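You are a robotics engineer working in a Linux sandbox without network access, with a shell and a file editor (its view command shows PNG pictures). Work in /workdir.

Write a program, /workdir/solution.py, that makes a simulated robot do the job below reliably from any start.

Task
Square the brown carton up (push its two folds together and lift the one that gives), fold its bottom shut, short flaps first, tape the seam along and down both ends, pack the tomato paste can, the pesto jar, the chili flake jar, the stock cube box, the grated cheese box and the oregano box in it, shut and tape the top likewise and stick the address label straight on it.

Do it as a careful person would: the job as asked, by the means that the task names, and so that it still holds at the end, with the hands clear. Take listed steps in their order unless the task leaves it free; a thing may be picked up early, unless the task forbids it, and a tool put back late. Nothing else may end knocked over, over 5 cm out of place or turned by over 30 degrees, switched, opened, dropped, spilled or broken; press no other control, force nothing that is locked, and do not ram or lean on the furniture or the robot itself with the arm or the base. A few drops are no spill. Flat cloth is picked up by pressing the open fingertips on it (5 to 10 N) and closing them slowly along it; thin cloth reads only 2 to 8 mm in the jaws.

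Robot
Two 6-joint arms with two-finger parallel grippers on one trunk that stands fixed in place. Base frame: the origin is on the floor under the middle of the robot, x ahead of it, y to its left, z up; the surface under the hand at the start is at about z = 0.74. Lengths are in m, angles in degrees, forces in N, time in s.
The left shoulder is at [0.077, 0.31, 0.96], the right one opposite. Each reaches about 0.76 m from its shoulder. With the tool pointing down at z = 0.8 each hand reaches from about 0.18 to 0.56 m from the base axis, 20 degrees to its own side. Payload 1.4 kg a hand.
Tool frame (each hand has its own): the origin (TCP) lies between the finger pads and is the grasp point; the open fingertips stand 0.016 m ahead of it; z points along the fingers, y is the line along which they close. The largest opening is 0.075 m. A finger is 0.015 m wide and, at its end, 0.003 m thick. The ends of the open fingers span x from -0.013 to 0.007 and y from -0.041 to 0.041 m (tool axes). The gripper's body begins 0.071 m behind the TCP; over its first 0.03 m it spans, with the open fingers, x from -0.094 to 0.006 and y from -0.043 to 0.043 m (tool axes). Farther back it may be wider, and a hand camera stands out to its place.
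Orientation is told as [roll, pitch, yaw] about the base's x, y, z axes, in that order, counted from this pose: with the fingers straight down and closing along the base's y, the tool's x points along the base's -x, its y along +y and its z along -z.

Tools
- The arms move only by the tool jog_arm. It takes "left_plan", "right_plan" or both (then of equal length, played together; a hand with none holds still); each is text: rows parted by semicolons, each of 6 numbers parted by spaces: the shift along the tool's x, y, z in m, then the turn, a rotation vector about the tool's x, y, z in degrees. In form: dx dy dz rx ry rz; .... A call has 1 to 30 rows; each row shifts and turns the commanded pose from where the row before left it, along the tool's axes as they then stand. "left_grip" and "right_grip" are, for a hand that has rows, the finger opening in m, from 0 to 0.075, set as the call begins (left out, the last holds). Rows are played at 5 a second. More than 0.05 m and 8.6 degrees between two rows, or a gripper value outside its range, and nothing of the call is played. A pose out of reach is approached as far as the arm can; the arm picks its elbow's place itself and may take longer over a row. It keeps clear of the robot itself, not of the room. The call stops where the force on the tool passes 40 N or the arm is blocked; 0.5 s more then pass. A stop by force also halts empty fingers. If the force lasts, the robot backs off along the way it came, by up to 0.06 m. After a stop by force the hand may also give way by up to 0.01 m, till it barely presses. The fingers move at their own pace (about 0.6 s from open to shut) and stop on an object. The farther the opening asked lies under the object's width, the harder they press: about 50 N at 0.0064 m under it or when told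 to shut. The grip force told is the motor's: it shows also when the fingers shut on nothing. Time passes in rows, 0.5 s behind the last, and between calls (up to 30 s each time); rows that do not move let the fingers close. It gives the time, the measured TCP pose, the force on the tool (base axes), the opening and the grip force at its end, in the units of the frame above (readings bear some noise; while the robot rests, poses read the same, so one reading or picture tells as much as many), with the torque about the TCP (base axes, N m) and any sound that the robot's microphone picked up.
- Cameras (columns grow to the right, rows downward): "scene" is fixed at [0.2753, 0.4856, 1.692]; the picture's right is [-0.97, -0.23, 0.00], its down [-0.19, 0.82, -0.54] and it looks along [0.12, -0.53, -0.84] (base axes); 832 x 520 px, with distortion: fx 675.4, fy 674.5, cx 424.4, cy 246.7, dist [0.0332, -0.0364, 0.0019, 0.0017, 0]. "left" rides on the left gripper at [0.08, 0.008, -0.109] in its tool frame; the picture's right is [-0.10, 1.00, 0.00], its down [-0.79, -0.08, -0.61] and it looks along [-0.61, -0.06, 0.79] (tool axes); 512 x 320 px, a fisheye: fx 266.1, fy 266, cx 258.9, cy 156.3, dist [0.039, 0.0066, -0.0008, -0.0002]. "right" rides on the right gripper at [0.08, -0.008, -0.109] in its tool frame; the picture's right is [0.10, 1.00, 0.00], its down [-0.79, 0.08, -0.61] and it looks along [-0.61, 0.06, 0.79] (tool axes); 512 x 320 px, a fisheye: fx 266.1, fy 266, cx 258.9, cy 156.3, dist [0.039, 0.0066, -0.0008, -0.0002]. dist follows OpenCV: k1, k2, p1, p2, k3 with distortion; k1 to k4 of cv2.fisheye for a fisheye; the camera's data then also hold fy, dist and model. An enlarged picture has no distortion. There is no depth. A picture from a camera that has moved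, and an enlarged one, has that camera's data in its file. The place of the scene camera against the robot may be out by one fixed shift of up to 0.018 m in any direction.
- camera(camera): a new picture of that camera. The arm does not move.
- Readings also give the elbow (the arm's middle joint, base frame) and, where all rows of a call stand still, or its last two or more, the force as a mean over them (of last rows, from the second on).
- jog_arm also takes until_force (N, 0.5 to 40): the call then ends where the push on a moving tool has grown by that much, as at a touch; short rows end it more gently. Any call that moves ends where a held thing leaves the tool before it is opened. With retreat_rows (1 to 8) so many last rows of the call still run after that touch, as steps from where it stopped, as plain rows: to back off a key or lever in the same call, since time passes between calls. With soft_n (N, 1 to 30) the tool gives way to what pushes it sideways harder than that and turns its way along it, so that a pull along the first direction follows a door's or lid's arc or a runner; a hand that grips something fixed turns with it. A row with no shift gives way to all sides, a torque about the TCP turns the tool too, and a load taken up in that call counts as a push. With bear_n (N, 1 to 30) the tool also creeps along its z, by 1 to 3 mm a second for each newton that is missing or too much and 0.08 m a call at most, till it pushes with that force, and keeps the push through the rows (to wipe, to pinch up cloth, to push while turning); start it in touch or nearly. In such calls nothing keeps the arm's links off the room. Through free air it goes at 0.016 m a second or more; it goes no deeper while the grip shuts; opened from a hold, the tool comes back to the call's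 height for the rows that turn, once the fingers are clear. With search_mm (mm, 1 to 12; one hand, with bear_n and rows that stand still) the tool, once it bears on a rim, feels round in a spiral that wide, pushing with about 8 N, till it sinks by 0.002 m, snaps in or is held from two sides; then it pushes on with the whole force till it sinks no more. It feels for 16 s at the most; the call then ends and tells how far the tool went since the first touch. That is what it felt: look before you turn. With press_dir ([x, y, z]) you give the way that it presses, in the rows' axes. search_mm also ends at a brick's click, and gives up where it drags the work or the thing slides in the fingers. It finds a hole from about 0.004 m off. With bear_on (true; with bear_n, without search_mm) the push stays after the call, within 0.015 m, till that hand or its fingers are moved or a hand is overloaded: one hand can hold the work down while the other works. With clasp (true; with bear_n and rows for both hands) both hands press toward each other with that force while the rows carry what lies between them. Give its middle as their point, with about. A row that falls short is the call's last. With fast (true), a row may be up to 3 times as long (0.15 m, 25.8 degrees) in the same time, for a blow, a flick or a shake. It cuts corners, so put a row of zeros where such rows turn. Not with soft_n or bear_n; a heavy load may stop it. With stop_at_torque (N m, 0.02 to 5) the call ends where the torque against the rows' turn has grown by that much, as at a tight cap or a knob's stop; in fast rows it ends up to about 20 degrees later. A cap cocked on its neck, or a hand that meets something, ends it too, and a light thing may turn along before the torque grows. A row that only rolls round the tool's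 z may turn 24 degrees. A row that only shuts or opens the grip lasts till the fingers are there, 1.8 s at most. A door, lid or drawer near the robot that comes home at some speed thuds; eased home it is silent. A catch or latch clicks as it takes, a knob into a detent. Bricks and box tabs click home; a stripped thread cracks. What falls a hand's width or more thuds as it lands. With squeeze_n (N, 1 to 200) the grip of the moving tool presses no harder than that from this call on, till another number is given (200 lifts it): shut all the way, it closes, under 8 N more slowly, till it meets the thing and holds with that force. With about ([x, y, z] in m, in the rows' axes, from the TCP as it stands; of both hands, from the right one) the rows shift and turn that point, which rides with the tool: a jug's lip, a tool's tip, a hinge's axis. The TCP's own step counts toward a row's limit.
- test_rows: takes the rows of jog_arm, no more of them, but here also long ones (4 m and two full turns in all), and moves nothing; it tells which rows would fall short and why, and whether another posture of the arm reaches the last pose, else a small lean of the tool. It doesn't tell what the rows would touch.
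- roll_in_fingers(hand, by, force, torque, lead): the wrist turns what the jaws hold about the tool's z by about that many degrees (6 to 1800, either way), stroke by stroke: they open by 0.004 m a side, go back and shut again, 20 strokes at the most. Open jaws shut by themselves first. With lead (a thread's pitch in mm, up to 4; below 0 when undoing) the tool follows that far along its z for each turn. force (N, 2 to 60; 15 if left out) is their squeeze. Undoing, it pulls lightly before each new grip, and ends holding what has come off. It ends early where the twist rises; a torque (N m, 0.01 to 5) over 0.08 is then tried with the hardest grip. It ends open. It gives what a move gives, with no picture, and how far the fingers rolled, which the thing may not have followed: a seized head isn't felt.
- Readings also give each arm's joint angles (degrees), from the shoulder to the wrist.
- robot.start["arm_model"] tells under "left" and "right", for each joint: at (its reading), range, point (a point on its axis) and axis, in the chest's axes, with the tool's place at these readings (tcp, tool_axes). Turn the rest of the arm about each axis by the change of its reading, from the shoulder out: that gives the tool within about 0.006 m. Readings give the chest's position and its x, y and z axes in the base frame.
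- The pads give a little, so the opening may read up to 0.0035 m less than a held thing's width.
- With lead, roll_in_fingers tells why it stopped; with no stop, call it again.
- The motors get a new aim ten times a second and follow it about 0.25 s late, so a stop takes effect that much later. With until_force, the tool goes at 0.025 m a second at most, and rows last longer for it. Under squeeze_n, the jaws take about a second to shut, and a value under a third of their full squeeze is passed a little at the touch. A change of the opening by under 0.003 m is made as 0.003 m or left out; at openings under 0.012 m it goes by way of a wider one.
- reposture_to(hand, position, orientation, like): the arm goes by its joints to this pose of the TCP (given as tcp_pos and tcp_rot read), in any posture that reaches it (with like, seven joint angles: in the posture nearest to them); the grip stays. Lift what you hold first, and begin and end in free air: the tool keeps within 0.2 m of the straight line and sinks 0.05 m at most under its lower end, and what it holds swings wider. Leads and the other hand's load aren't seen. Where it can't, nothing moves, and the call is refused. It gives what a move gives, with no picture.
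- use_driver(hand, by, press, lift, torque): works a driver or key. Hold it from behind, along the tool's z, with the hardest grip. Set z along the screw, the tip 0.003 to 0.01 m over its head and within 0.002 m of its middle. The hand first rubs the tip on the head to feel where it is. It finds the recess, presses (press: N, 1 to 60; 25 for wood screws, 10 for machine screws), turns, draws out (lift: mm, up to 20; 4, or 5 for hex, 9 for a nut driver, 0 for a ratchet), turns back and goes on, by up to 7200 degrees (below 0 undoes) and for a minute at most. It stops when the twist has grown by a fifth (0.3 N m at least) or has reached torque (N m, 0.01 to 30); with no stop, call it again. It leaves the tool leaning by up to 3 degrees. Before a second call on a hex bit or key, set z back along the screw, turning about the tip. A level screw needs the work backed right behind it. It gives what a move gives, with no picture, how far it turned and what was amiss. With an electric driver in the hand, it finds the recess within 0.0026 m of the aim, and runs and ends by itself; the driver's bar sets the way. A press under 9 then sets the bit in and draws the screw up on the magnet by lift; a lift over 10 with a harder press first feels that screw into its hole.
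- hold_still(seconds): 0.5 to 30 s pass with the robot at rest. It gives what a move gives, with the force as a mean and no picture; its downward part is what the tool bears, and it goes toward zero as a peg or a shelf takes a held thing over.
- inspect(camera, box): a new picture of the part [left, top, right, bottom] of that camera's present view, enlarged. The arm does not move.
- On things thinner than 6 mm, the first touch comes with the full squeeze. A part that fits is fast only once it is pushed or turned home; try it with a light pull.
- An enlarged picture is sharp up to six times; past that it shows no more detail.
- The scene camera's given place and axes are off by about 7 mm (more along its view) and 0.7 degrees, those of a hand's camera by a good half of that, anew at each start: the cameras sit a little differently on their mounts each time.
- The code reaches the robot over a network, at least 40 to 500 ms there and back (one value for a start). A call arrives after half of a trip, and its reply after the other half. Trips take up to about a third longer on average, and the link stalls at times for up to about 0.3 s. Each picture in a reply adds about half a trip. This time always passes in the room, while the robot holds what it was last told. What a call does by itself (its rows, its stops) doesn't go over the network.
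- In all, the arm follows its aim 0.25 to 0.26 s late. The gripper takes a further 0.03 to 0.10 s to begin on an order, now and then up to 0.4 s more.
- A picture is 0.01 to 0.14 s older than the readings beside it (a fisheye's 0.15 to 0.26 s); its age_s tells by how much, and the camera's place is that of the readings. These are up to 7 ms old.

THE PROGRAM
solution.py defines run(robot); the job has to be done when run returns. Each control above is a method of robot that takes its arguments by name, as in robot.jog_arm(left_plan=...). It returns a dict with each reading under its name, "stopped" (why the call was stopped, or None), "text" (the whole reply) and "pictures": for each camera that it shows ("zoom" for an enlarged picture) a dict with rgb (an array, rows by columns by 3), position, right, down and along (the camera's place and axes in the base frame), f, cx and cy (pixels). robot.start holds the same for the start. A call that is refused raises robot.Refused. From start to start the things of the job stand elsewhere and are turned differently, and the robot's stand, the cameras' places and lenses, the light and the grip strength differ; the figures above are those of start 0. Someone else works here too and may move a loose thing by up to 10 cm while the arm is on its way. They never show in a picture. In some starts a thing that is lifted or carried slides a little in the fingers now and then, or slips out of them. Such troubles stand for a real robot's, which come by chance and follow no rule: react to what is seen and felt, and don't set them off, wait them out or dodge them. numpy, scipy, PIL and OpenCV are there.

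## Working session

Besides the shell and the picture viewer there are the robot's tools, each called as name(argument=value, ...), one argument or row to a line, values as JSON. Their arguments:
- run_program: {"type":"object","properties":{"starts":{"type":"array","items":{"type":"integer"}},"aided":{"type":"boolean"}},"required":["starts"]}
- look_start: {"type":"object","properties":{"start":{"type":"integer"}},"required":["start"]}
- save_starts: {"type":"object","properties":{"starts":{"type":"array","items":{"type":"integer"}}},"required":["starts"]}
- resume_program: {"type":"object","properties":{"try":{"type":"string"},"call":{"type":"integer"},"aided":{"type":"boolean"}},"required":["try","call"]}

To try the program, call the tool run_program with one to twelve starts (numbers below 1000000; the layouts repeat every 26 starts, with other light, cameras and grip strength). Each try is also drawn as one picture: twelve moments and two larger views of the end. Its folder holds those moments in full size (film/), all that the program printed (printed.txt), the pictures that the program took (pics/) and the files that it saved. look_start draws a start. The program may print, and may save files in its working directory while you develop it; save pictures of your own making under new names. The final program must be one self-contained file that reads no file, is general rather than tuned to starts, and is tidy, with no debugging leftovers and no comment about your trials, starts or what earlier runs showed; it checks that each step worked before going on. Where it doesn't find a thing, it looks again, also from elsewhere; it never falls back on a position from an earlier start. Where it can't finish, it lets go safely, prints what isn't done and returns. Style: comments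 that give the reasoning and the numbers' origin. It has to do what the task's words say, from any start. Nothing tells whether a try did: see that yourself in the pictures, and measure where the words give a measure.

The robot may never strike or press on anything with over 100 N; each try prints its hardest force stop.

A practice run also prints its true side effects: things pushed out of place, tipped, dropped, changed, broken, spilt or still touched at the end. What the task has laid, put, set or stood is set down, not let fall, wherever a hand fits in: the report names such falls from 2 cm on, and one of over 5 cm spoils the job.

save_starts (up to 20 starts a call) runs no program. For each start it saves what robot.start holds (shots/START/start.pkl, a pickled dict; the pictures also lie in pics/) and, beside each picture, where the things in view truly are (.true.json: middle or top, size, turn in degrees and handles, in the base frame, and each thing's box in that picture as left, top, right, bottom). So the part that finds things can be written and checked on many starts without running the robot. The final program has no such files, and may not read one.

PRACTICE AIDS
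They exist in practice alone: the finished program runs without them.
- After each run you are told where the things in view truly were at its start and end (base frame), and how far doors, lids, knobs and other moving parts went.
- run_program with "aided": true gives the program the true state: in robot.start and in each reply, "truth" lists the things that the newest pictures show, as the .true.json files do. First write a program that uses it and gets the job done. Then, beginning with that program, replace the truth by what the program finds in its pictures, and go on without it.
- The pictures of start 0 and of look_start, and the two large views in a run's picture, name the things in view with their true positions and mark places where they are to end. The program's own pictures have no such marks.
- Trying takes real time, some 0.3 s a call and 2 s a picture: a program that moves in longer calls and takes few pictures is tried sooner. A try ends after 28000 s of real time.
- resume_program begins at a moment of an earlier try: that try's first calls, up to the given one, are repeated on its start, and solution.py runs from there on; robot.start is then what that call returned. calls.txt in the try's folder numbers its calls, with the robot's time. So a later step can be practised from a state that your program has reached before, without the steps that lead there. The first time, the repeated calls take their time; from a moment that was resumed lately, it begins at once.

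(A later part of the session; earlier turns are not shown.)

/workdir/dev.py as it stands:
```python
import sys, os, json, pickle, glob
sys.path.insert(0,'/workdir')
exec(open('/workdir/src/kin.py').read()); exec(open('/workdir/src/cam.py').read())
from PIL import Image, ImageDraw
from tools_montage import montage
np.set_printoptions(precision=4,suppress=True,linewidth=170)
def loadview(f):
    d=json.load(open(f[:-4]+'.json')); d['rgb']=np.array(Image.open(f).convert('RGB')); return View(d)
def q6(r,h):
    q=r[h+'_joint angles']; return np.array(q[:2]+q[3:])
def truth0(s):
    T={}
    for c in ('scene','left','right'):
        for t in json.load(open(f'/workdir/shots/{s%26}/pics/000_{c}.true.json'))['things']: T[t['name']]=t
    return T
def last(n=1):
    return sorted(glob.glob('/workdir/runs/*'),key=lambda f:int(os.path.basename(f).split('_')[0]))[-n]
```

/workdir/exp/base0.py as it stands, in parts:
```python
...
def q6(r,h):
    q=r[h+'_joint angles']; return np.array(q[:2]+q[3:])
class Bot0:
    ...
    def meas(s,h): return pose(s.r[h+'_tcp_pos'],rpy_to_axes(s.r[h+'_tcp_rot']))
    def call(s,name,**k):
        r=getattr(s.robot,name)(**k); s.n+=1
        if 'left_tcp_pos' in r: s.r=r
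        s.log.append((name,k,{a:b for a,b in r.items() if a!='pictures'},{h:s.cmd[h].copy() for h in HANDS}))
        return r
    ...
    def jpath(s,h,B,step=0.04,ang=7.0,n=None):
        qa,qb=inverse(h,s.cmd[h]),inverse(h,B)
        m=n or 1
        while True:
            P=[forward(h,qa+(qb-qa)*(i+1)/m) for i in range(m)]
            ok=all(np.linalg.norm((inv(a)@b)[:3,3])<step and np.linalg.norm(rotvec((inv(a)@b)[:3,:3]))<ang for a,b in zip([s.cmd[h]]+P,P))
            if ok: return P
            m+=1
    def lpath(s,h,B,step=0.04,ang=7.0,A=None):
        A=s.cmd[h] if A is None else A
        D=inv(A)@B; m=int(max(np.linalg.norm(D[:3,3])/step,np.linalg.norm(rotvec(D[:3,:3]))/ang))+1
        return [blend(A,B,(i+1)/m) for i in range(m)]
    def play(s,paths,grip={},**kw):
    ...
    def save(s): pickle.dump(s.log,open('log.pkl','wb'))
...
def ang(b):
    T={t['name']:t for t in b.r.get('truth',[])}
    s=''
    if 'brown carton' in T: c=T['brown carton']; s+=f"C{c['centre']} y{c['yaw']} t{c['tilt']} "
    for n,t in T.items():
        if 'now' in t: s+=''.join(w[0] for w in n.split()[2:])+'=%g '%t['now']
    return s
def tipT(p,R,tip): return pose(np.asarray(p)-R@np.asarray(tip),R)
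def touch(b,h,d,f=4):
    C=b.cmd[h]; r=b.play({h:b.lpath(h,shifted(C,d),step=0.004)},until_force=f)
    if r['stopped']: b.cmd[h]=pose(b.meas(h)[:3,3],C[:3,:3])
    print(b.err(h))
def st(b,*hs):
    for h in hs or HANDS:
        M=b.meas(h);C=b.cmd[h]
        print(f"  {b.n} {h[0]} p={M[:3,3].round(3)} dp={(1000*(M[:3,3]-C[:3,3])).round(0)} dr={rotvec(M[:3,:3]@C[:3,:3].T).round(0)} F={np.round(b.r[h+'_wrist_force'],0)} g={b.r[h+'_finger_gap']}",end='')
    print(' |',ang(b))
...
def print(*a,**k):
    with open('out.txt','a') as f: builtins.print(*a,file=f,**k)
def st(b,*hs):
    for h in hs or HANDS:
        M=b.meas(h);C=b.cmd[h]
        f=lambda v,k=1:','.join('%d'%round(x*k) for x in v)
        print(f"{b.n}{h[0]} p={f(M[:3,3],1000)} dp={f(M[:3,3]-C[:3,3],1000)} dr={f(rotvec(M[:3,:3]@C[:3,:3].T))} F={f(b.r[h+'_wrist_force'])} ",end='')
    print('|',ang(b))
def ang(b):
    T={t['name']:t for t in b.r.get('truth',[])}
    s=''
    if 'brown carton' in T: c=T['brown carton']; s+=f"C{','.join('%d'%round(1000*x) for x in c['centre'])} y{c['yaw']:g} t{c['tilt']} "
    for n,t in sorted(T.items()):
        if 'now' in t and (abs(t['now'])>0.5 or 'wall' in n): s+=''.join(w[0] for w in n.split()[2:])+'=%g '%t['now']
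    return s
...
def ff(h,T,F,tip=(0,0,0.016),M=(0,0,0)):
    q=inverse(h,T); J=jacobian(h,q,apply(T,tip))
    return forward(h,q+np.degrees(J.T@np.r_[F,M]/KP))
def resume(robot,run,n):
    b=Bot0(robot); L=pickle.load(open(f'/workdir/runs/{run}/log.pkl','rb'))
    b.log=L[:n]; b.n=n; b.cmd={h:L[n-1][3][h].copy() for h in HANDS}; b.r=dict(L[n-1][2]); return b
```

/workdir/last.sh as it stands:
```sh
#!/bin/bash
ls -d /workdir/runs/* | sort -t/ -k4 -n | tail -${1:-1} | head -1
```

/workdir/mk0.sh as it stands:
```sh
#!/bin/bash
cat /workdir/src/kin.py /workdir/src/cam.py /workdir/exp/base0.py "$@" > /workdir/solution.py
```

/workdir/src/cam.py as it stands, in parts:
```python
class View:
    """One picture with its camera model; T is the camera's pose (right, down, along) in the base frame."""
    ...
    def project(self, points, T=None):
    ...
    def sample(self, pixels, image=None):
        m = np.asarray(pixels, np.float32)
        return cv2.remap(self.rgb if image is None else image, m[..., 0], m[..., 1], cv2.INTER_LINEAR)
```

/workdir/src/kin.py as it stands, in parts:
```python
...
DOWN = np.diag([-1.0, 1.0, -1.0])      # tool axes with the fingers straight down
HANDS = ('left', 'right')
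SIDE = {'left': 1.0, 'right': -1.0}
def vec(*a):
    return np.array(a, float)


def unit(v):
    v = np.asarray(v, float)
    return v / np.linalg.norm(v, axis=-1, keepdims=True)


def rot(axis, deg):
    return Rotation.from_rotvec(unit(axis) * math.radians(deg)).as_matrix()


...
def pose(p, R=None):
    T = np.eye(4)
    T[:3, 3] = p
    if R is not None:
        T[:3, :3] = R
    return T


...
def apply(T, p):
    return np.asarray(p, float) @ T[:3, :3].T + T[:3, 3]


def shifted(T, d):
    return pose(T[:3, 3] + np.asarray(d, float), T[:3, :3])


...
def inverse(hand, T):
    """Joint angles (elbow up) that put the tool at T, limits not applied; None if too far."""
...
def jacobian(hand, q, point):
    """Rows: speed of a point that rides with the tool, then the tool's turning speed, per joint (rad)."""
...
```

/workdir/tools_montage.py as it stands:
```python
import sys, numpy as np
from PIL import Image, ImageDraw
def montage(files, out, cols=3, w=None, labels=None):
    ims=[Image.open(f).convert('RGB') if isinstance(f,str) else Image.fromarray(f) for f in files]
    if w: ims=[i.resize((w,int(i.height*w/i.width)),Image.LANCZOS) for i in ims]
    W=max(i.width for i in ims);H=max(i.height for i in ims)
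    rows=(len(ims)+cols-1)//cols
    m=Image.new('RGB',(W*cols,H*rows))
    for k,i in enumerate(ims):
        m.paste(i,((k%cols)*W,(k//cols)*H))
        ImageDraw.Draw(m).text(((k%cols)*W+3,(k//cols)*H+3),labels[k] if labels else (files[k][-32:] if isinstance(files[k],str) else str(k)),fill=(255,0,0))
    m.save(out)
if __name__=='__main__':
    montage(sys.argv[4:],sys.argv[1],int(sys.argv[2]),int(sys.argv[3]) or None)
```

```bash
cd /workdir; python3 - <<'E'
exec(open('/workdir/dev.py').read())
ims=[]
S=300
xs=0.85-np.arange(int(0.7*S))/S; ys=0.6-np.arange(int(1.3*S))/S
P=np.stack(list(np.meshgrid(xs,ys,indexing='ij'))+[np.full((len(xs),len(ys)),0.75)],-1)
for s in range(25):
    d=pickle.load(open(f'shots/{s}/start.pkl','rb'))
    V=View(d['pictures']['scene']); im=V.sample(V.project(P))
    for y in (-0.3,0,0.3): cv2.line(im,(int((0.6-y)*S),0),(int((0.6-y)*S),999),(0,255,0),1)
    for x in (0.3,0.6): cv2.line(im,(0,int((0.85-x)*S)),(999,int((0.85-x)*S)),(0,255,0),1)
    ims.append(im)
montage(ims,'tmp/m1.png',5)
E
```

```text
(no output)
```

View /workdir/tmp/m1.png

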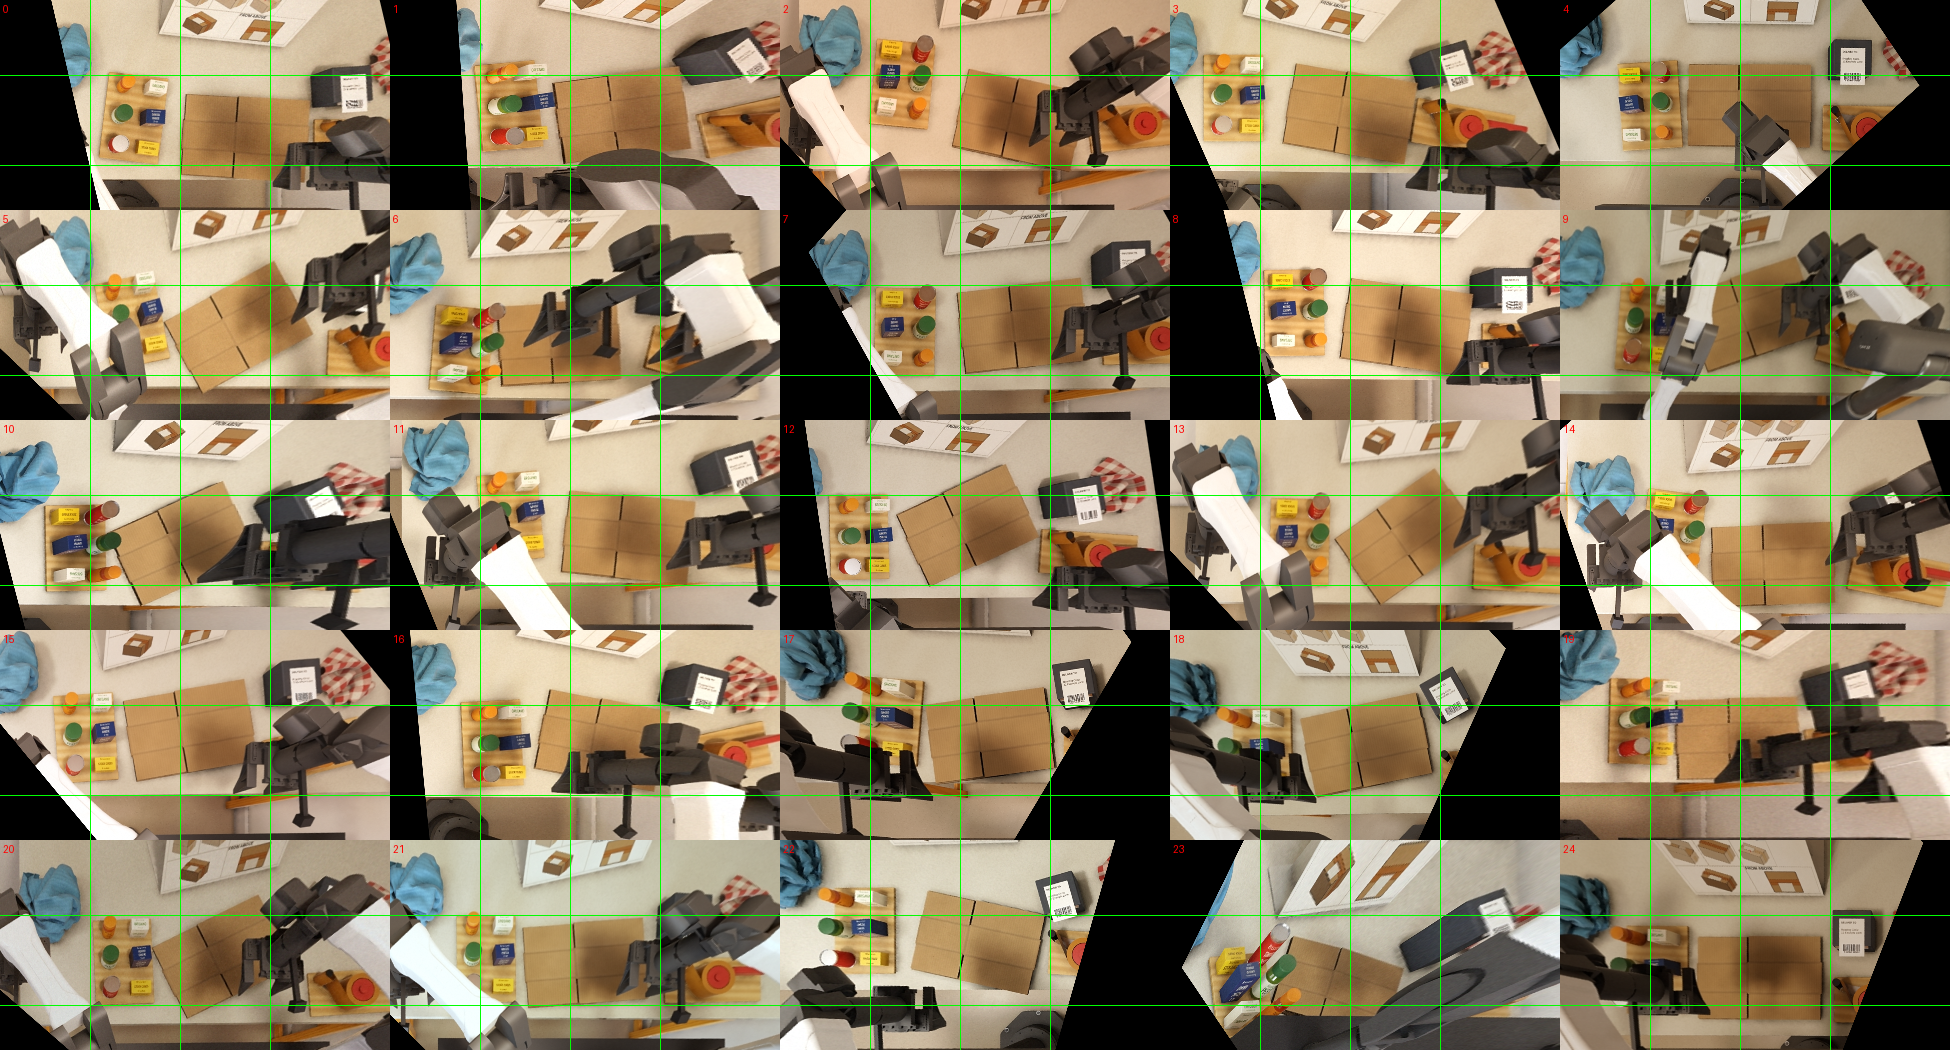

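```bash
cd /workdir; cat >> exp/base0.py <<'E'
def tru(b,name):
    return {t['name']:t for t in b.r['truth']}.get(name)
E
cat > exp/e5.py <<'E'
def run(robot):
    b=Bot0(robot); L,R='left','right'
    c=tru(b,'brown carton'); Q=rot(Z,c['yaw']+90); c0=vec(*c['centre'][:2],0.74); u=Q@Y; v=Q@X
    RL=Q@rot(X,-20)@DOWN; RR=Q@rot(X,14)@DOWN
    tl=vec(0,0.0375,0.016); tr=vec(0,-0.0375,0.016); tip={L:tl,R:tr}
    T={L:tipT(c0+0.128*u,RL,tl),R:tipT(c0-0.298*u,RR,tr)}
    b.play({h:b.jpath(h,shifted(T[h],[0,0,0.14])) for h in HANDS},grip={L:0.075,R:0.075})
    b.play({h:b.lpath(h,shifted(T[h],[0,0,0.02])) for h in HANDS})
    for h in HANDS:
        touch(b,h,[0,0,-0.05],6); print(apply(b.meas(h),tip[h])); T[h]=b.cmd[h].copy()
    b.call('camera',camera='left');b.call('camera',camera='right')
    for hl,hr in ((0,3),(2,3),(3.5,3),(2,7),(3.5,8),(3.5,10),(2,10)):
        print('trial',hl,hr)
        B={L:shifted(T[L],Z*hl/1000),R:shifted(T[R],Z*hr/1000)}
        b.play({h:[B[h]] for h in HANDS})
        A={L:shifted(B[L],-0.009*u),R:shifted(B[R],0.009*u)}
        b.play({h:[ff(h,A[h],-SIDE[h]*u*F,tip[h]) for F in (0,0,3,7,12,17,22)] for h in HANDS}); st(b)
        b.play({R:[ff(R,shifted(A[R],[0,0,dz]),u*22,tr) for dz in (0.005,0.01,0.015)]}); st(b)
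        if tru(b,'brown carton left wall')['now']>3: break
        b.play({h:[ff(h,A[h],-SIDE[h]*u*F,tip[h]) for F in (22,15,8,0)]+[B[h]] for h in HANDS})
    b.call('camera',camera='scene')
    b.save()
E
./mk0.sh exp/e5.py
```

```text
(no output)
```

run_program(
  starts=[11],
  aided=true,
)

```text
start 11: the program ran to its end; ended at 35 s after 22 calls; force stops 0; side effects: parcel is still touched; parcel right is still touched; picture: runs/011_start11/film.png
truly, at the start (base frame, m): brown carton middle [0.457, -0.085, 0.742], turned -96.0 degrees; tomato paste can middle [0.416, 0.256, 0.78], turned -90.0 degrees; brown carton inside top [0.413, -0.08, 0.828], turned -96.0 degrees; pesto jar middle [0.513, 0.265, 0.782], turned -85.0 degrees; chili flake jar middle [0.611, 0.273, 0.784], turned -80.0 degrees; stock cube box middle [0.425, 0.156, 0.764], turned -86.0 degrees; grated cheese box middle [0.522, 0.165, 0.778], turned -81.0 degrees; oregano box middle [0.62, 0.174, 0.774], turned -87.0 degrees; address label middle [0.625, -0.458, 0.815], turned -74.0 degrees; brown carton front bottom flap middle [0.364, -0.074, 0.742], turned to 0.0 degrees (shut 90.0, open 0.0); brown carton left bottom flap middle [0.371, -0.04, 0.749], turned to 0.0 degrees (shut 90.0, open 0.0); brown carton back bottom flap middle [0.345, -0.243, 0.752], turned to 0.0 degrees (shut 90.0, open 0.0); brown carton left wall middle [0.461, -0.05, 0.749], turned to 2.0 degrees (shut 90.0, open 0.0); brown carton back wall middle [0.438, -0.254, 0.752], turned to 178.0 degrees (shut 90.0, open 0.0); brown carton left top flap middle [0.55, -0.06, 0.749], turned to 0.0 degrees (shut 90.0, open 0.0); brown carton front top flap middle [0.55, -0.095,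 0.742], turned to 0.0 degrees (shut 90.0, open 0.0)
truly, at the end (base frame, m): brown carton middle [0.468, -0.083, 0.742], turned -97.0 degrees; tomato paste can middle [0.416, 0.256, 0.78], turned -90.0 degrees; brown carton inside top [0.423, -0.078, 0.829], turned -97.0 degrees; pesto jar middle [0.513, 0.265, 0.782], turned -85.0 degrees; chili flake jar middle [0.611, 0.273, 0.784], turned -80.0 degrees; stock cube box middle [0.425, 0.156, 0.764], turned -86.0 degrees; grated cheese box middle [0.522, 0.165, 0.778], turned -81.0 degrees; oregano box middle [0.62, 0.174, 0.774], turned -87.0 degrees; address label middle [0.625, -0.458, 0.815], turned -74.0 degrees; brown carton left wall middle [0.472, -0.048, 0.757], turned to 7.4 degrees (shut 90.0, open 0.0); brown carton right wall middle [0.442, -0.287, 0.752], turned to 7.4 degrees (shut 90.0, open 0.0); brown carton back wall middle [0.447, -0.251, 0.767], turned to 172.6 degrees (shut 90.0, open 0.0); brown carton left bottom flap middle [0.383, -0.037, 0.757], turned to 0.0 degrees (shut 90.0, open 0.0); brown carton right bottom flap middle [0.353, -0.275, 0.752], turned to 0.0 degrees (shut 90.0, open 0.0); brown carton left top flap middle [0.561, -0.059, 0.757], turned to 0.0 degrees (shut 90.0, open 0.0); brown carton right top flap middle [0.532, -0.298, 0.752], turned to -0.0 degrees (shut 90.0, open 0.0)
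truly, parts that move: brown carton front bottom flap turns from 90 (shut) to 0 (open) degrees: 0 at the start, 0 to 0 on the way, 0 at the end; brown carton left bottom flap turns from 90 (shut) to 0 (open) degrees: 0 at the start, 0 to 0 on the way, 0 at the end; brown carton back bottom flap turns from 90 (shut) to 0 (open) degrees: 0 at the start, 0 to 0 on the way, 0 at the end; brown carton left wall turns from 90 (shut) to 0 (open) degrees: 2 at the start, 2 to 7.4 on the way, 7.4 at the end; brown carton back wall turns from 90 (shut) to 0 (open) degrees: 178 at the start, 172.6 to 178 on the way, 172.6 at the end; brown carton left top flap turns from 90 (shut) to 0 (open) degrees: 0 at the start, 0 to 0 on the way, 0 at the end; brown carton front top flap turns from 90 (shut) to 0 (open) degrees: 0 at the start, 0 to 0 on the way, 0 at the end; brown carton back top flap turns from 90 (shut) to 0 (open) degrees: 0 at the start, 0 to 0 on the way, 0 at the end
```

```bash
cd /workdir; R=$(./last.sh); echo $R; cut -c1-200 $R/out.txt; python3 tools_montage.py tmp/m1.png 3 500 $(ls $R/pics/*.png | tail -3)
```

```text
/workdir/runs/011_start11
STOP stopped in row 6 (left hand): the force on the tool changed by as much []
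3 t=7.9 left p=[0.4662 0.0134 0.7719] dp=[0. 0. 0.] dr=[ 0.2 -0.1 -0.2] dq=[ 0.1  0.1 -0.4  0.3  0.2 -0.2] F=[3.6, -1.7, 0.1] gap=0.075
[0.4695 0.0431 0.7441]
STOP stopped in row 8 (right hand): the force on the tool changed by as muc []
4 t=10.3 right p=[ 0.4344 -0.3513  0.7656] dp=[0. 0. 0.] dr=[-0.  -0.3 -0.2] dq=[-0.1 -0.3  0.5 -0.6 -0.   0.2] F=[4.1, 1.1, 2.0] gap=0.0748
[ 0.431  -0.3836  0.741 ]
trial 0 3
8l p=472,-10,778 dp=4,51,-28 dr=16,-1,1 F=-4,21,1 8r p=435,-333,770 dp=0,-55,-24 dr=-17,-1,3 F=2,-20,0 | C463,-85,742 y-97 t0 bw=178 lw=2 rw=2 
9l p=472,-10,778 dp=5,51,-28 dr=16,-1,1 F=1,19,-1 9r p=435,-332,785 dp=-1,-54,-24 dr=-17,-1,3 F=-1,-19,0 | C463,-85,747 y-97 t2 bw=178 lw=2 rw=2 
trial 2 3
12l p=467,-8,778 dp=0,53,-29 dr=16,-1,2 F=-7,23,1 12r p=435,-332,772 dp=0,-54,-22 dr=-16,-1,3 F=-1,-19,-1 | C461,-83,742 y-97 t0 bw=178 lw=2 rw=2 
13l p=468,-8,779 dp=0,53,-29 dr=16,-1,2 F=-2,19,-1 13r p=435,-332,785 dp=-1,-53,-24 dr=-16,-1,3 F=-2,-19,-1 | C461,-84,746 y-97 t2 bw=178 lw=2 rw=2 
trial 3.5 3
16l p=469,-8,780 dp=2,53,-29 dr=16,-1,2 F=-5,22,0 16r p=434,-331,771 dp=-2,-53,-22 dr=-16,-1,3 F=-2,-18,0 | C463,-83,742 y-96 t0 bw=178 lw=2 rw=2 
17l p=470,-8,780 dp=2,53,-29 dr=16,-1,2 F=-1,19,-1 17r p=434,-331,785 dp=-1,-53,-24 dr=-16,-1,3 F=2,-18,-2 | C463,-83,746 y-96 t2 bw=178 lw=2 rw=2 
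trial 2 7
20l p=472,-8,778 dp=5,53,-30 dr=16,-2,2 F=-3,21,0 20r p=434,-331,775 dp=-1,-53,-23 dr=-16,-1,3 F=1,-20,-2 | C468,-83,742 y-97 t0 bw=177.6 lw=2.4 rw=2.4 
21l p=472,-8,778 dp=5,53,-30 dr=16,-2,2 F=-1,19,0 21r p=434,-331,789 dp=-2,-53,-23 dr=-16,-1,3 F=-2,-16,0 | C468,-83,742 y-97 t0 bw=172.6 lw=7.4 rw=7.4 
```

```bash
cd /workdir; cat >> exp/base0.py <<'E'
def force(b,h,tip=(0,0,0.016),dirs=None):
    q=q6(b.r,h); dq=np.radians(q-inverse(h,b.cmd[h])); J=jacobian(h,q,apply(b.meas(h),tip))
    A=J[:3,3:].T
    if dirs is not None: A=A@np.array(dirs).T
    return np.linalg.lstsq(A,12*dq[3:],rcond=0.1)[0].round(1)
E
cat > exp/e6.py <<'E'
def run(robot):
    b=resume(robot,'011_start11',21); L,R='left','right'
    c=tru(b,'brown carton'); Q=rot(Z,c['yaw']+90); c0=vec(*c['centre'][:2],0.74); u=Q@Y; v=Q@X
    RL=Q@rot(X,-20)@DOWN; RR=Q@rot(X,14)@DOWN
    tl=vec(0,0.0375,0.016); tr=vec(0,-0.0375,0.016); tip={L:tl,R:tr}
    A={L:pose(b.meas(L)[:3,3],RL),R:pose(b.meas(R)[:3,3],RR)}
    def arc(a): 
        a=math.radians(a); a0=math.radians(7.4)
        return u*0.17*(math.cos(a0)-math.cos(a))+Z*0.17*(math.sin(a)-math.sin(a0))
    b.play({L:[ff(L,A[L],-u*F,tl) for F in (18,14,10,8)],R:[ff(R,shifted(A[R],arc(a)),u*F,tr) for a,F in ((9,18),(11,14),(12,10),(13,8))]}); st(b)
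    b.play({L:[ff(L,shifted(A[L],u*d),-u*F,tl) for F,d in ((4,0),(0,0),(0,0.01))]}); st(b)
    b.play({R:[shifted(A[R],arc(13)-0.003*u)]}); st(b)
    b.play({L:[shifted(A[L],u*0.03),shifted(A[L],u*0.0475+Z*0.03)]}); st(b)
    b.play({L:[b.cmd[L]]*4},grip={L:0})
    tl=vec(0,-0.003,0.016); RL=Q@rot(X,-10)@DOWN
    TL=tipT(apply(A[L],tip[L])+0.001*u-0.002*Z,RL,tl)
    b.play({L:b.lpath(L,shifted(TL,0.01*u))+[TL]}); st(b)
    for a in range(15,125,10):
        sh=-u*max(0,min(a-30,60))*0.0008
        RL=Q@rot(X,-10-max(0,min(a-40,70))*0.6)@DOWN
        b.play({R:[shifted(A[R],arc(a)+sh)],L:[tipT(apply(TL,tl)+sh,RL,tl)]}); st(b); print(a,force(b,L,tl,[u,Z]),force(b,R,tr,[u,Z]))
    b.call('camera',camera='scene')
    for a in range(105,25,-15):
        b.play({R:[shifted(A[R],arc(a)+sh)]}); st(b,R); print(a,force(b,L,tl,[u,Z]),force(b,R,tr,[u,Z]))
    b.call('camera',camera='scene')
    b.save()
E
./mk0.sh exp/e6.py
```

```text
(no output)
```

resume_program(
  try="runs/011_start11",
  call=21,
  aided=true,
)

```text
start 11: the program ran to its end; ended at 61 s after 25 calls; force stops 0; side effects: parcel left is still touched; picture: runs/012_start11/film.png
truly, at the start (base frame, m): brown carton middle [0.457, -0.085, 0.742], turned -96.0 degrees; tomato paste can middle [0.416, 0.256, 0.78], turned -90.0 degrees; brown carton inside top [0.413, -0.08, 0.828], turned -96.0 degrees; pesto jar middle [0.513, 0.265, 0.782], turned -85.0 degrees; chili flake jar middle [0.611, 0.273, 0.784], turned -80.0 degrees; stock cube box middle [0.425, 0.156, 0.764], turned -86.0 degrees; grated cheese box middle [0.522, 0.165, 0.778], turned -81.0 degrees; oregano box middle [0.62, 0.174, 0.774], turned -87.0 degrees; address label middle [0.625, -0.458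, 0.815], turned -74.0 degrees; brown carton front bottom flap middle [0.364, -0.074, 0.742], turned to 0.0 degrees (shut 90.0, open 0.0); brown carton left bottom flap middle [0.371, -0.04, 0.749], turned to 0.0 degrees (shut 90.0, open 0.0); brown carton back bottom flap middle [0.345, -0.243, 0.752], turned to 0.0 degrees (shut 90.0, open 0.0); brown carton left wall middle [0.461, -0.05, 0.749], turned to 2.0 degrees (shut 90.0, open 0.0); brown carton back wall middle [0.438, -0.254, 0.752], turned to 178.0 degrees (shut 90.0, open 0.0); brown carton left top flap middle [0.55, -0.06, 0.749], turned to 0.0 degrees (shut 90.0, open 0.0); brown carton front top flap middle [0.55, -0.095, 0.742], turned to 0.0 degrees (shut 90.0, open 0.0)
truly, at the end (base frame, m): brown carton middle [0.458, -0.127, 0.742], turned -96.0 degrees; tomato paste can middle [0.416, 0.256, 0.78], turned -90.0 degrees; brown carton inside top [0.414, -0.122, 0.828], turned -96.0 degrees; pesto jar middle [0.513, 0.265, 0.782], turned -85.0 degrees; chili flake jar middle [0.611, 0.273, 0.784], turned -80.0 degrees; stock cube box middle [0.425, 0.156, 0.764], turned -86.0 degrees; grated cheese box middle [0.522, 0.165, 0.778], turned -81.0 degrees; oregano box middle [0.62, 0.174, 0.774], turned -87.0 degrees; address label middle [0.625, -0.458, 0.815], turned -74.0 degrees; brown carton left wall middle [0.462, -0.092, 0.749], turned to 2.0 degrees (shut 90.0, open 0.0); brown carton back wall middle [0.441, -0.296, 0.752], turned to 178.0 degrees (shut 90.0, open 0.0); brown carton left top flap middle [0.551, -0.101, 0.749], turned to 0.0 degrees (shut 90.0, open 0.0); brown carton left bottom flap middle [0.372, -0.083, 0.749], turned to 0.0 degrees (shut 90.0, open 0.0); brown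 carton back bottom flap middle [0.348, -0.286, 0.751], turned to 0.2 degrees (shut 90.0, open 0.0); brown carton front top flap middle [0.552, -0.136, 0.742], turned to 0.0 degrees (shut 90.0, open 0.0); brown carton front bottom flap middle [0.365, -0.117, 0.742], turned to 0.1 degrees (shut 90.0, open 0.0)
truly, parts that move: brown carton front bottom flap turns from 90 (shut) to 0 (open) degrees: 0 at the start, 0 to 0.1 on the way, 0.1 at the end; brown carton left bottom flap turns from 90 (shut) to 0 (open) degrees: 0 at the start, 0 to 0 on the way, 0 at the end; brown carton back bottom flap turns from 90 (shut) to 0 (open) degrees: 0 at the start, 0 to 0.2 on the way, 0.2 at the end; brown carton left wall turns from 90 (shut) to 0 (open) degrees: 2 at the start, 2 to 12.6 on the way, 2 at the end; brown carton back wall turns from 90 (shut) to 0 (open) degrees: 178 at the start, 167.4 to 178 on the way, 178 at the end; brown carton left top flap turns from 90 (shut) to 0 (open) degrees: 0 at the start, 0 to 0 on the way, 0 at the end; brown carton front top flap turns from 90 (shut) to 0 (open) degrees: 0 at the start, 0 to 0.1 on the way, 0 at the end; brown carton back top flap turns from 90 (shut) to 0 (open) degrees: 0 at the start, 0 to 0.2 on the way, 0.2 at the end
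```

```bash
cd /workdir; R=$(./last.sh); echo $R; cut -c1-200 $R/out.txt | sed 's/dr=[^ ]* F=[^ ]* //g'; python3 tools_montage.py tmp/m1.png 2 700 $(ls $R/pics/*.png | tail -2)
```

```text
/workdir/runs/012_start11
22l p=476,-7,777 dp=3,27,-11 22r p=432,-331,804 dp=-3,-27,-9 | C469,-84,744 y-98 t0 bw=167.4 lw=12.6 
23l p=473,12,772 dp=-1,11,-6 23r p=434,-318,807 dp=-1,-14,-6 | C467,-66,748 y-97 t3 bw=173.4 lw=6.6 
24l p=472,6,773 dp=-1,5,-5 24r p=433,-331,805 dp=-1,0,-1 | C466,-74,742 y-97 t0 bw=178 lw=2 
25l p=479,38,806 dp=1,-1,-2 25r p=433,-330,804 dp=-1,0,-1 | C466,-75,742 y-97 t0 bw=178 lw=2 
27l p=478,31,765 dp=2,3,2 27r p=433,-331,804 dp=-1,0,-1 | C465,-79,742 y-97 t0 bw=178 lw=2 
28l p=478,31,765 dp=2,3,2 28r p=433,-327,810 dp=-1,0,-2 | C465,-79,742 y-97 t0 bw=178 lw=2 
15 [1.1 1.1] [-0.2 -2.2]
29l p=478,31,765 dp=2,3,2 29r p=434,-319,838 dp=-1,-2,-2 | C465,-79,742 y-97 t0 bw=178 lw=2 
25 [1.1 1.1] [-0.3 -2. ]
30l p=478,28,765 dp=2,4,2 30r p=436,-307,863 dp=-1,-2,-2 | C464,-81,742 y-97 t0 bw=178 lw=2 
35 [2.3 4.7] [-0.2 -2.1]
31l p=476,24,765 dp=1,7,2 31r p=436,-295,885 dp=-2,-1,-2 | C463,-85,742 y-97 t0 bw=178 lw=2 
45 [3.5 4. ] [ 0.  -3.2]
32l p=474,18,765 dp=-1,8,3 32r p=438,-281,904 dp=-2,-1,-3 | C461,-94,742 y-96 t0 bw=178 lw=2 
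55 [5.2 7.5] [ 0.1 -5. ]
33l p=472,9,766 dp=-2,5,5 33r p=441,-263,919 dp=-1,0,-3 | C459,-105,742 y-96 t0 bw=178 lw=2 
65 [4.4 6.6] [ 0.2 -3.7]
34l p=470,2,765 dp=-3,5,5 34r p=443,-242,930 dp=-1,0,-1 | C459,-114,742 y-96 t0 bw=178 lw=2 
75 [7.1 9.1] [ 0.2 -3.1]
35l p=469,-4,765 dp=-3,6,6 35r p=446,-220,935 dp=-1,2,-2 | C458,-121,742 y-96 t0 bw=178 lw=2 
85 [ 9.4 10.3] [ 0.4 -4.3]
36l p=469,-9,765 dp=-2,3,7 36r p=451,-194,936 dp=1,3,-1 | C458,-127,742 y-96 t0 bw=178 lw=2 
95 [10.1 10.2] [ 0.2 -1.6]
37l p=470,-13,764 dp=-2,-2,8 37r p=455,-166,930 dp=2,1,-2 | C458,-127,742 y-96 t0 bw=178 lw=2 
105 [8.7 8.2] [ 0.  -1.4]
38l p=470,-13,764 dp=-2,-2,8 38r p=457,-139,919 dp=0,1,-3 | C458,-127,742 y-96 t0 bw=178 lw=2 
115 [9.7 8.1] [ 0.3 -3.4]
40r p=455,-165,929 dp=1,3,-3 | C458,-127,742 y-96 t0 bw=178 lw=2 
105 [9.6 8. ] [ 0.1 -2.7]
41r p=450,-208,933 dp=2,3,-5 | C458,-127,742 y-96 t0 bw=178 lw=2 
90 [9.1 7.9] [ 0.2 -4.8]
42r p=446,-256,927 dp=3,-1,-5 | C458,-127,742 y-96 t0 bw=178 lw=2 
75 [8.6 7.6] [-0.3 -2.8]
43r p=439,-296,910 dp=2,0,-5 | C458,-127,742 y-96 t0 bw=178 lw=2 
60 [8.7 7.6] [-0.2 -4. ]
44r p=434,-332,886 dp=0,-1,-2 | C458,-127,742 y-96 t0 bw=178 lw=2 
45 [8.8 7.8] [-0.4 -2.4]
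45r p=430,-356,851 dp=0,1,-1 | C458,-127,742 y-96 t0 bw=178 lw=2 
30 [8.8 7.8] [-0.5 -2.6]
```

View /workdir/tmp/m1.png

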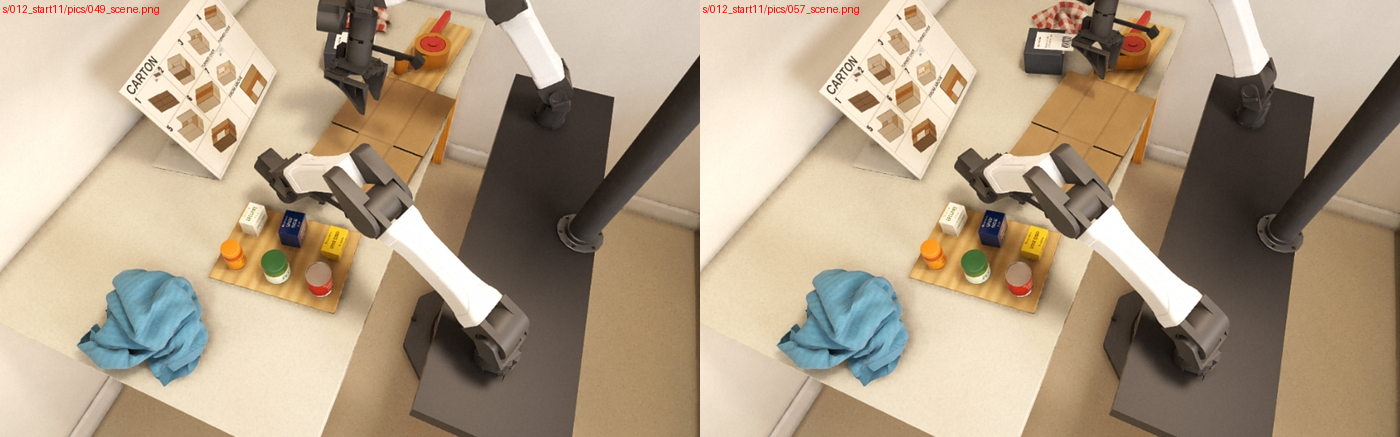

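```bash
cd /workdir; cat > exp/e7.py <<'E'
def run(robot):
    b=Bot0(robot); L,R='left','right'
    c=tru(b,'brown carton'); Q=rot(Z,c['yaw']+90); c0=vec(*c['centre'][:2],0.74); u=Q@Y; v=Q@X
    RL=Q@rot(X,-20)@DOWN; RR=Q@rot(X,10)@DOWN
    tl=vec(0,-0.003,0.016); tr=vec(0,-0.0375,0.016); tip={L:tl,R:tr}
    T={L:tipT(c0+0.128*u,RL,tl),R:tipT(c0-0.298*u,RR,tr)}
    b.play({h:b.jpath(h,shifted(T[h],[0,0,0.14])) for h in HANDS},grip={L:0.0,R:0.075})
    b.play({h:b.lpath(h,shifted(T[h],[0,0,0.02])) for h in HANDS})
    for h in HANDS:
        touch(b,h,[0,0,-0.05],8); print(apply(b.meas(h),tip[h])); T[h]=b.cmd[h].copy()
    for hl,hr in ((2.5,9),(1,8),(3.5,8),(2,7)):
        print('trial',hl,hr)
        B={L:shifted(T[L],Z*hl/1000),R:shifted(T[R],Z*hr/1000)}
        b.play({h:[B[h]] for h in HANDS})
        A={L:shifted(B[L],-0.009*u),R:shifted(B[R],0.009*u)}
        b.play({h:[ff(h,A[h],-SIDE[h]*u*F,tip[h]) for F in (0,0,3,7)] for h in HANDS}); st(b)
        b.play({R:[ff(R,shifted(A[R],[0,0,dz]),u*7,tr) for dz in (0.005,0.01,0.015)]}); st(b)
        for F in (12,16,20,23):
            b.play({L:[ff(L,A[L],-u*F,tl)],R:[ff(R,shifted(A[R],[0,0,0.015]),u*F,tr)]}); print(F,ang(b))
            if tru(b,'brown carton left wall')['now']>3: break
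        if tru(b,'brown carton left wall')['now']>3: break
        b.play({h:[ff(h,A[h],-SIDE[h]*u*F,tip[h]) for F in (22,15,8,0)]+[B[h]] for h in HANDS})
    A={L:pose(b.meas(L)[:3,3],RL),R:pose(b.meas(R)[:3,3],RR)}
    a0=math.radians(tru(b,'brown carton left wall')['now'])
    def arc(a): 
        a=math.radians(a)
        return u*0.17*(math.cos(a0)-math.cos(a))+Z*0.17*(math.sin(a)-math.sin(a0))
    def go(a,F):
        sh=-u*max(0,min(a-30,60))*0.0008
        RL=Q@rot(X,-20-max(0,min(a-50,70))*0.5)@DOWN
        d=unit(u*(0.24+0.17*math.cos(math.radians(a)))-Z*0.17*math.sin(math.radians(a)))
        return ff(L,tipT(apply(A[L],tl)+sh,RL,tl),-u*F,tl),ff(R,shifted(A[R],arc(a)+sh),d*F,tr)
    for a,F in ((12,12),(18,9),(25,7),(35,6),(45,5),(55,5),(65,5),(75,5),(85,5),(95,5),(105,5),(115,5)):
        l,r=go(a,F); b.play({L:[l],R:[r]}); print(b.n,a,force(b,L,tl,[u]),force(b,R,tr,[u]),ang(b))
    b.call('camera',camera='scene')
    for a in range(105,25,-15):
        l,r=go(a,0);b.play({R:[shifted(r,-0.004*Z+u*(0.0008*max(0,90-a)*-1))]}); print(b.n,a,force(b,L,tl,[u]),force(b,R,tr,[u]),ang(b))
    b.call('camera',camera='scene')
    b.save()
E
./mk0.sh exp/e7.py
```

```text
(no output)
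```

run_program(
  starts=[11],
  aided=true,
)

```text
start 11: the program ran to its end; ended at 35 s after 29 calls; force stops 0; side effects: parcel right is still touched; parcel left is still touched; picture: runs/013_start11/film.png
truly, at the start (base frame, m): brown carton middle [0.457, -0.085, 0.742], turned -96.0 degrees; tomato paste can middle [0.416, 0.256, 0.78], turned -90.0 degrees; brown carton inside top [0.413, -0.08, 0.828], turned -96.0 degrees; pesto jar middle [0.513, 0.265, 0.782], turned -85.0 degrees; chili flake jar middle [0.611, 0.273, 0.784], turned -80.0 degrees; stock cube box middle [0.425, 0.156, 0.764], turned -86.0 degrees; grated cheese box middle [0.522, 0.165, 0.778], turned -81.0 degrees; oregano box middle [0.62, 0.174, 0.774], turned -87.0 degrees; address label middle [0.625, -0.458, 0.815], turned -74.0 degrees; brown carton front bottom flap middle [0.364, -0.074, 0.742], turned to 0.0 degrees (shut 90.0, open 0.0); brown carton left bottom flap middle [0.371, -0.04, 0.749], turned to 0.0 degrees (shut 90.0, open 0.0); brown carton back bottom flap middle [0.345, -0.243, 0.752], turned to 0.0 degrees (shut 90.0, open 0.0); brown carton left wall middle [0.461, -0.05, 0.749], turned to 2.0 degrees (shut 90.0, open 0.0); brown carton back wall middle [0.438, -0.254, 0.752], turned to 178.0 degrees (shut 90.0, open 0.0); brown carton left top flap middle [0.55, -0.06, 0.749], turned to 0.0 degrees (shut 90.0, open 0.0); brown carton front top flap middle [0.55, -0.095, 0.742], turned to 0.0 degrees (shut 90.0, open 0.0)
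truly, at the end (base frame, m): brown carton middle [0.453, -0.141, 0.742], turned -97.0 degrees; tomato paste can middle [0.416, 0.256, 0.78], turned -90.0 degrees; brown carton inside top [0.408, -0.136, 0.829], turned -97.0 degrees; pesto jar middle [0.513, 0.265, 0.782], turned -85.0 degrees; chili flake jar middle [0.611, 0.273, 0.784], turned -80.0 degrees; stock cube box middle [0.425, 0.156, 0.764], turned -86.0 degrees; grated cheese box middle [0.522, 0.165, 0.778], turned -81.0 degrees; oregano box middle [0.62, 0.174, 0.774], turned -87.0 degrees; address label middle [0.625, -0.458, 0.815], turned -74.0 degrees; brown carton right wall middle [0.427, -0.334, 0.785], turned to 30.7 degrees (shut 90.0, open 0.0); brown carton back wall middle [0.434, -0.286, 0.832], turned to 149.3 degrees (shut 90.0, open 0.0); brown carton left wall middle [0.459, -0.094, 0.789], turned to 30.7 degrees (shut 90.0, open 0.0); brown carton right top flap middle [0.517, -0.345, 0.785], turned to -0.0 degrees (shut 90.0, open 0.0); brown carton right bottom flap middle [0.338, -0.322, 0.785], turned to -0.0 degrees (shut 90.0, open 0.0); brown carton back top flap middle [0.527, -0.299, 0.833], turned to -0.7 degrees (shut 90.0, open 0.0); brown carton left top flap middle [0.548, -0.106, 0.789], turned to 1.1 degrees (shut 90.0, open 0.0)
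truly, parts that move: brown carton front bottom flap turns from 90 (shut) to 0 (open) degrees: 0 at the start, 0 to 0.2 on the way, 0.2 at the end; brown carton left bottom flap turns from 90 (shut) to 0 (open) degrees: 0 at the start, 0 to 0 on the way, 0 at the end; brown carton back bottom flap turns from 90 (shut) to 0 (open) degrees: 0 at the start, 0 to 0 on the way, 0 at the end; brown carton left wall turns from 90 (shut) to 0 (open) degrees: 2 at the start, 2 to 125.4 on the way, 30.7 at the end; brown carton back wall turns from 90 (shut) to 0 (open) degrees: 178 at the start, 54.6 to 178 on the way, 149.3 at the end; brown carton left top flap turns from 90 (shut) to 0 (open) degrees: 0 at the start, 0 to 4.4 on the way, 1.1 at the end; brown carton front top flap turns from 90 (shut) to 0 (open) degrees: 0 at the start, 0 to 0 on the way, 0 at the end; brown carton back top flap turns from 90 (shut) to 0 (open) degrees: 0 at the start, -0.7 to 0 on the way, -0.7 at the end
```

```bash
cd /workdir; R=$(./last.sh); echo $R; cut -c1-200 $R/out.txt | sed 's/dr=[^ ]* F=[^ ]* //g'; python3 tools_montage.py tmp/m1.png 2 700 $(ls $R/pics/*.png | tail -2)
```

```text
/workdir/runs/013_start11
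STOP stopped in row 8 (left hand): the force on the tool changed by as much []
3 t=7.9 left p=[0.4705 0.0501 0.7588] dp=[0. 0. 0.] dr=[-0.5  0.1  0.1] dq=[-0.2 -0.1  0.4 -0.4 -0.4 -0. ] F=[-2.6, 1.1, 0.9] gap=0.0
[0.4696 0.0417 0.7449]
STOP stopped in row 8 (right hand): the force on the tool changed by as muc []
4 t=10.2 right p=[ 0.4311 -0.35    0.7627] dp=[0. 0. 0.] dr=[-0.1  0.1  0.1] dq=[ 0.   0.  -0.2  0.2  0.1 -0.1] F=[1.0, 0.5, 1.3] gap=0.075
[ 0.4275 -0.384   0.7405]
trial 2.5 9
6l p=472,34,764 dp=1,14,-5 6r p=432,-334,771 dp=0,-14,-5 | C459,-83,742 y-97 t0 bw=178 lw=2 
7l p=472,34,764 dp=1,14,-5 7r p=432,-334,786 dp=-1,-14,-5 | C458,-83,747 y-97 t2 bw=178 lw=2 
12 C459,-83,747 y-97 t2 bw=178 lw=2 
16 C459,-83,742 y-97 t0 bw=172.7 lw=7.3 
10 12 [11.] [-11.6] C462,-83,742 y-97 t0 bw=167.7 lw=12.3 
11 18 [8.2] [-9.3] C462,-82,742 y-97 t0 bw=162.5 lw=17.5 
12 25 [6.9] [-7.4] C460,-83,742 y-98 t0 bw=155.9 lw=24.1 
13 35 [6.2] [-6.4] C459,-87,742 y-98 t0 bw=144.9 lw=35.1 
14 45 [5.1] [-5.5] C458,-94,742 y-97 t0 bw=136 lw=44 
15 55 [5.8] [-5.2] C457,-102,742 y-98 t0 bw=125.6 lw=54.4 
16 65 [5.4] [-4.6] C456,-111,742 y-97 t0 bw=114.1 lw=65.9 
17 75 [4.7] [-3.7] C453,-121,742 y-98 t0 bw=101.8 lw=78.3 
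18 85 [4.2] [-2.6] C453,-130,742 y-98 t0 bw=89.3 lw=90.7 
19 95 [2.] [-1.9] C453,-144,744 y-97 t1 bw=75.6 lw=104.4 
20 105 [1.6] [-2.1] C454,-142,745 y-98 t1 bw=67.1 ltf=4.4 lw=112.9 
21 115 [2.2] [-3.2] C452,-151,752 y-99 t3 btf=-0.7 bw=54.7 ltf=3.5 lw=125.3 
23 105 [2.] [-0.5] C451,-144,743 y-99 t1 btf=-0.7 bw=67.7 ltf=1.2 lw=112.3 
24 90 [2.] [-0.] C451,-144,742 y-98 t0 btf=-0.7 bw=81.9 ltf=1.1 lw=98.1 
25 75 [1.8] [-1.] C451,-144,742 y-98 t0 btf=-0.7 bw=98.2 ltf=1.1 lw=81.8 
26 60 [1.7] [-3.2] C451,-144,742 y-98 t0 btf=-0.7 bw=117.2 ltf=1.1 lw=62.8 
27 45 [1.5] [-3.8] C451,-142,742 y-98 t0 btf=-0.7 bw=133.2 ltf=1.1 lw=46.8 
28 30 [1.6] [-4.1] C453,-141,742 y-98 t0 btf=-0.7 bw=149.3 ltf=1.1 lw=30.7 
```

```bash
cd /workdir; cat > exp/e8.py <<'E'
def run(robot):
    b=resume(robot,'013_start11',21); L,R='left','right'
    c=tru(b,'brown carton'); Q=rot(Z,c['yaw']+90); u=Q@Y; v=Q@X
    M=b.meas(R); ML=b.meas(L)
    for i in range(1,9):
        b.play({R:[shifted(M,-u*0.015*i+Z*min(0.05,0.009*i))],L:[shifted(ML,u*0.003*min(i,3))]}); print(b.n,force(b,R,(0,-0.0375,0.016),[u]),ang(b))
    b.play({L:b.lpath(L,shifted(b.cmd[L],u*0.04+Z*0.1)),R:b.lpath(R,shifted(b.cmd[R],-u*0.1+Z*0.0))}); st(b)
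    for i in range(3):
        b.call('hold_still',seconds=10); print(ang(b))
    b.call('camera',camera='scene')
    b.save()
E
./mk0.sh exp/e8.py
```

```text
(no output)
```

resume_program(
  try="runs/013_start11",
  call=21,
  aided=true,
)

```text
start 11: the program ran to its end; ended at 70 s after 13 calls; force stops 0; side effects: none; picture: runs/014_start11/film.png
truly, at the start (base frame, m): brown carton middle [0.457, -0.085, 0.742], turned -96.0 degrees; tomato paste can middle [0.416, 0.256, 0.78], turned -90.0 degrees; brown carton inside top [0.413, -0.08, 0.828], turned -96.0 degrees; pesto jar middle [0.513, 0.265, 0.782], turned -85.0 degrees; chili flake jar middle [0.611, 0.273, 0.784], turned -80.0 degrees; stock cube box middle [0.425, 0.156, 0.764], turned -86.0 degrees; grated cheese box middle [0.522, 0.165, 0.778], turned -81.0 degrees; oregano box middle [0.62, 0.174, 0.774], turned -87.0 degrees; address label middle [0.625, -0.458, 0.815], turned -74.0 degrees; brown carton front bottom flap middle [0.364, -0.074, 0.742], turned to 0.0 degrees (shut 90.0, open 0.0); brown carton left bottom flap middle [0.371, -0.04, 0.749], turned to 0.0 degrees (shut 90.0, open 0.0); brown carton back bottom flap middle [0.345, -0.243, 0.752], turned to 0.0 degrees (shut 90.0, open 0.0); brown carton left wall middle [0.461, -0.05, 0.749], turned to 2.0 degrees (shut 90.0, open 0.0); brown carton back wall middle [0.438, -0.254, 0.752], turned to 178.0 degrees (shut 90.0, open 0.0); brown carton left top flap middle [0.55, -0.06, 0.749], turned to 0.0 degrees (shut 90.0, open 0.0); brown carton front top flap middle [0.55, -0.095, 0.742], turned to 0.0 degrees (shut 90.0, open 0.0)
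truly, at the end (base frame, m): brown carton middle [0.45, -0.138, 0.742], turned -99.0 degrees; tomato paste can middle [0.416, 0.256, 0.78], turned -90.0 degrees; brown carton inside top [0.406, -0.131, 0.828], turned -99.0 degrees; pesto jar middle [0.513, 0.265, 0.782], turned -85.0 degrees; chili flake jar middle [0.611, 0.273, 0.784], turned -80.0 degrees; stock cube box middle [0.425, 0.156, 0.764], turned -86.0 degrees; grated cheese box middle [0.522, 0.165, 0.778], turned -81.0 degrees; oregano box middle [0.62, 0.174, 0.774], turned -87.0 degrees; address label middle [0.625, -0.458, 0.815], turned -74.0 degrees; brown carton left wall middle [0.462, -0.068, 0.813], turned to 53.0 degrees (shut 90.0, open 0.0); brown carton back wall middle [0.434, -0.239, 0.881], turned to 127.0 degrees (shut 90.0, open 0.0); brown carton left bottom flap middle [0.373, -0.054, 0.813], turned to 0.0 degrees (shut 90.0, open 0.0); brown carton left top flap middle [0.55, -0.083, 0.812], turned to 1.2 degrees (shut 90.0, open 0.0); brown carton right wall middle [0.423, -0.308, 0.81], turned to 53.0 degrees (shut 90.0, open 0.0); brown carton back top flap middle [0.527, -0.254, 0.882], turned to -0.7 degrees (shut 90.0, open 0.0); brown carton back bottom flap middle [0.341, -0.224, 0.881], turned to 0.0 degrees (shut 90.0, open 0.0)
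truly, parts that move: brown carton front bottom flap turns from 90 (shut) to 0 (open) degrees: 0 at the start, 0 to 0.2 on the way, 0.2 at the end; brown carton left bottom flap turns from 90 (shut) to 0 (open) degrees: 0 at the start, 0 to 0 on the way, 0 at the end; brown carton back bottom flap turns from 90 (shut) to 0 (open) degrees: 0 at the start, 0 to 0 on the way, 0 at the end; brown carton left wall turns from 90 (shut) to 0 (open) degrees: 2 at the start, 2 to 125.3 on the way, 53 at the end; brown carton back wall turns from 90 (shut) to 0 (open) degrees: 178 at the start, 54.7 to 178 on the way, 127 at the end; brown carton left top flap turns from 90 (shut) to 0 (open) degrees: 0 at the start, 0 to 4.4 on the way, 1.2 at the end; brown carton front top flap turns from 90 (shut) to 0 (open) degrees: 0 at the start, 0 to 0 on the way, 0 at the end; brown carton back top flap turns from 90 (shut) to 0 (open) degrees: 0 at the start, -0.7 to 0 on the way, -0.7 at the end
```

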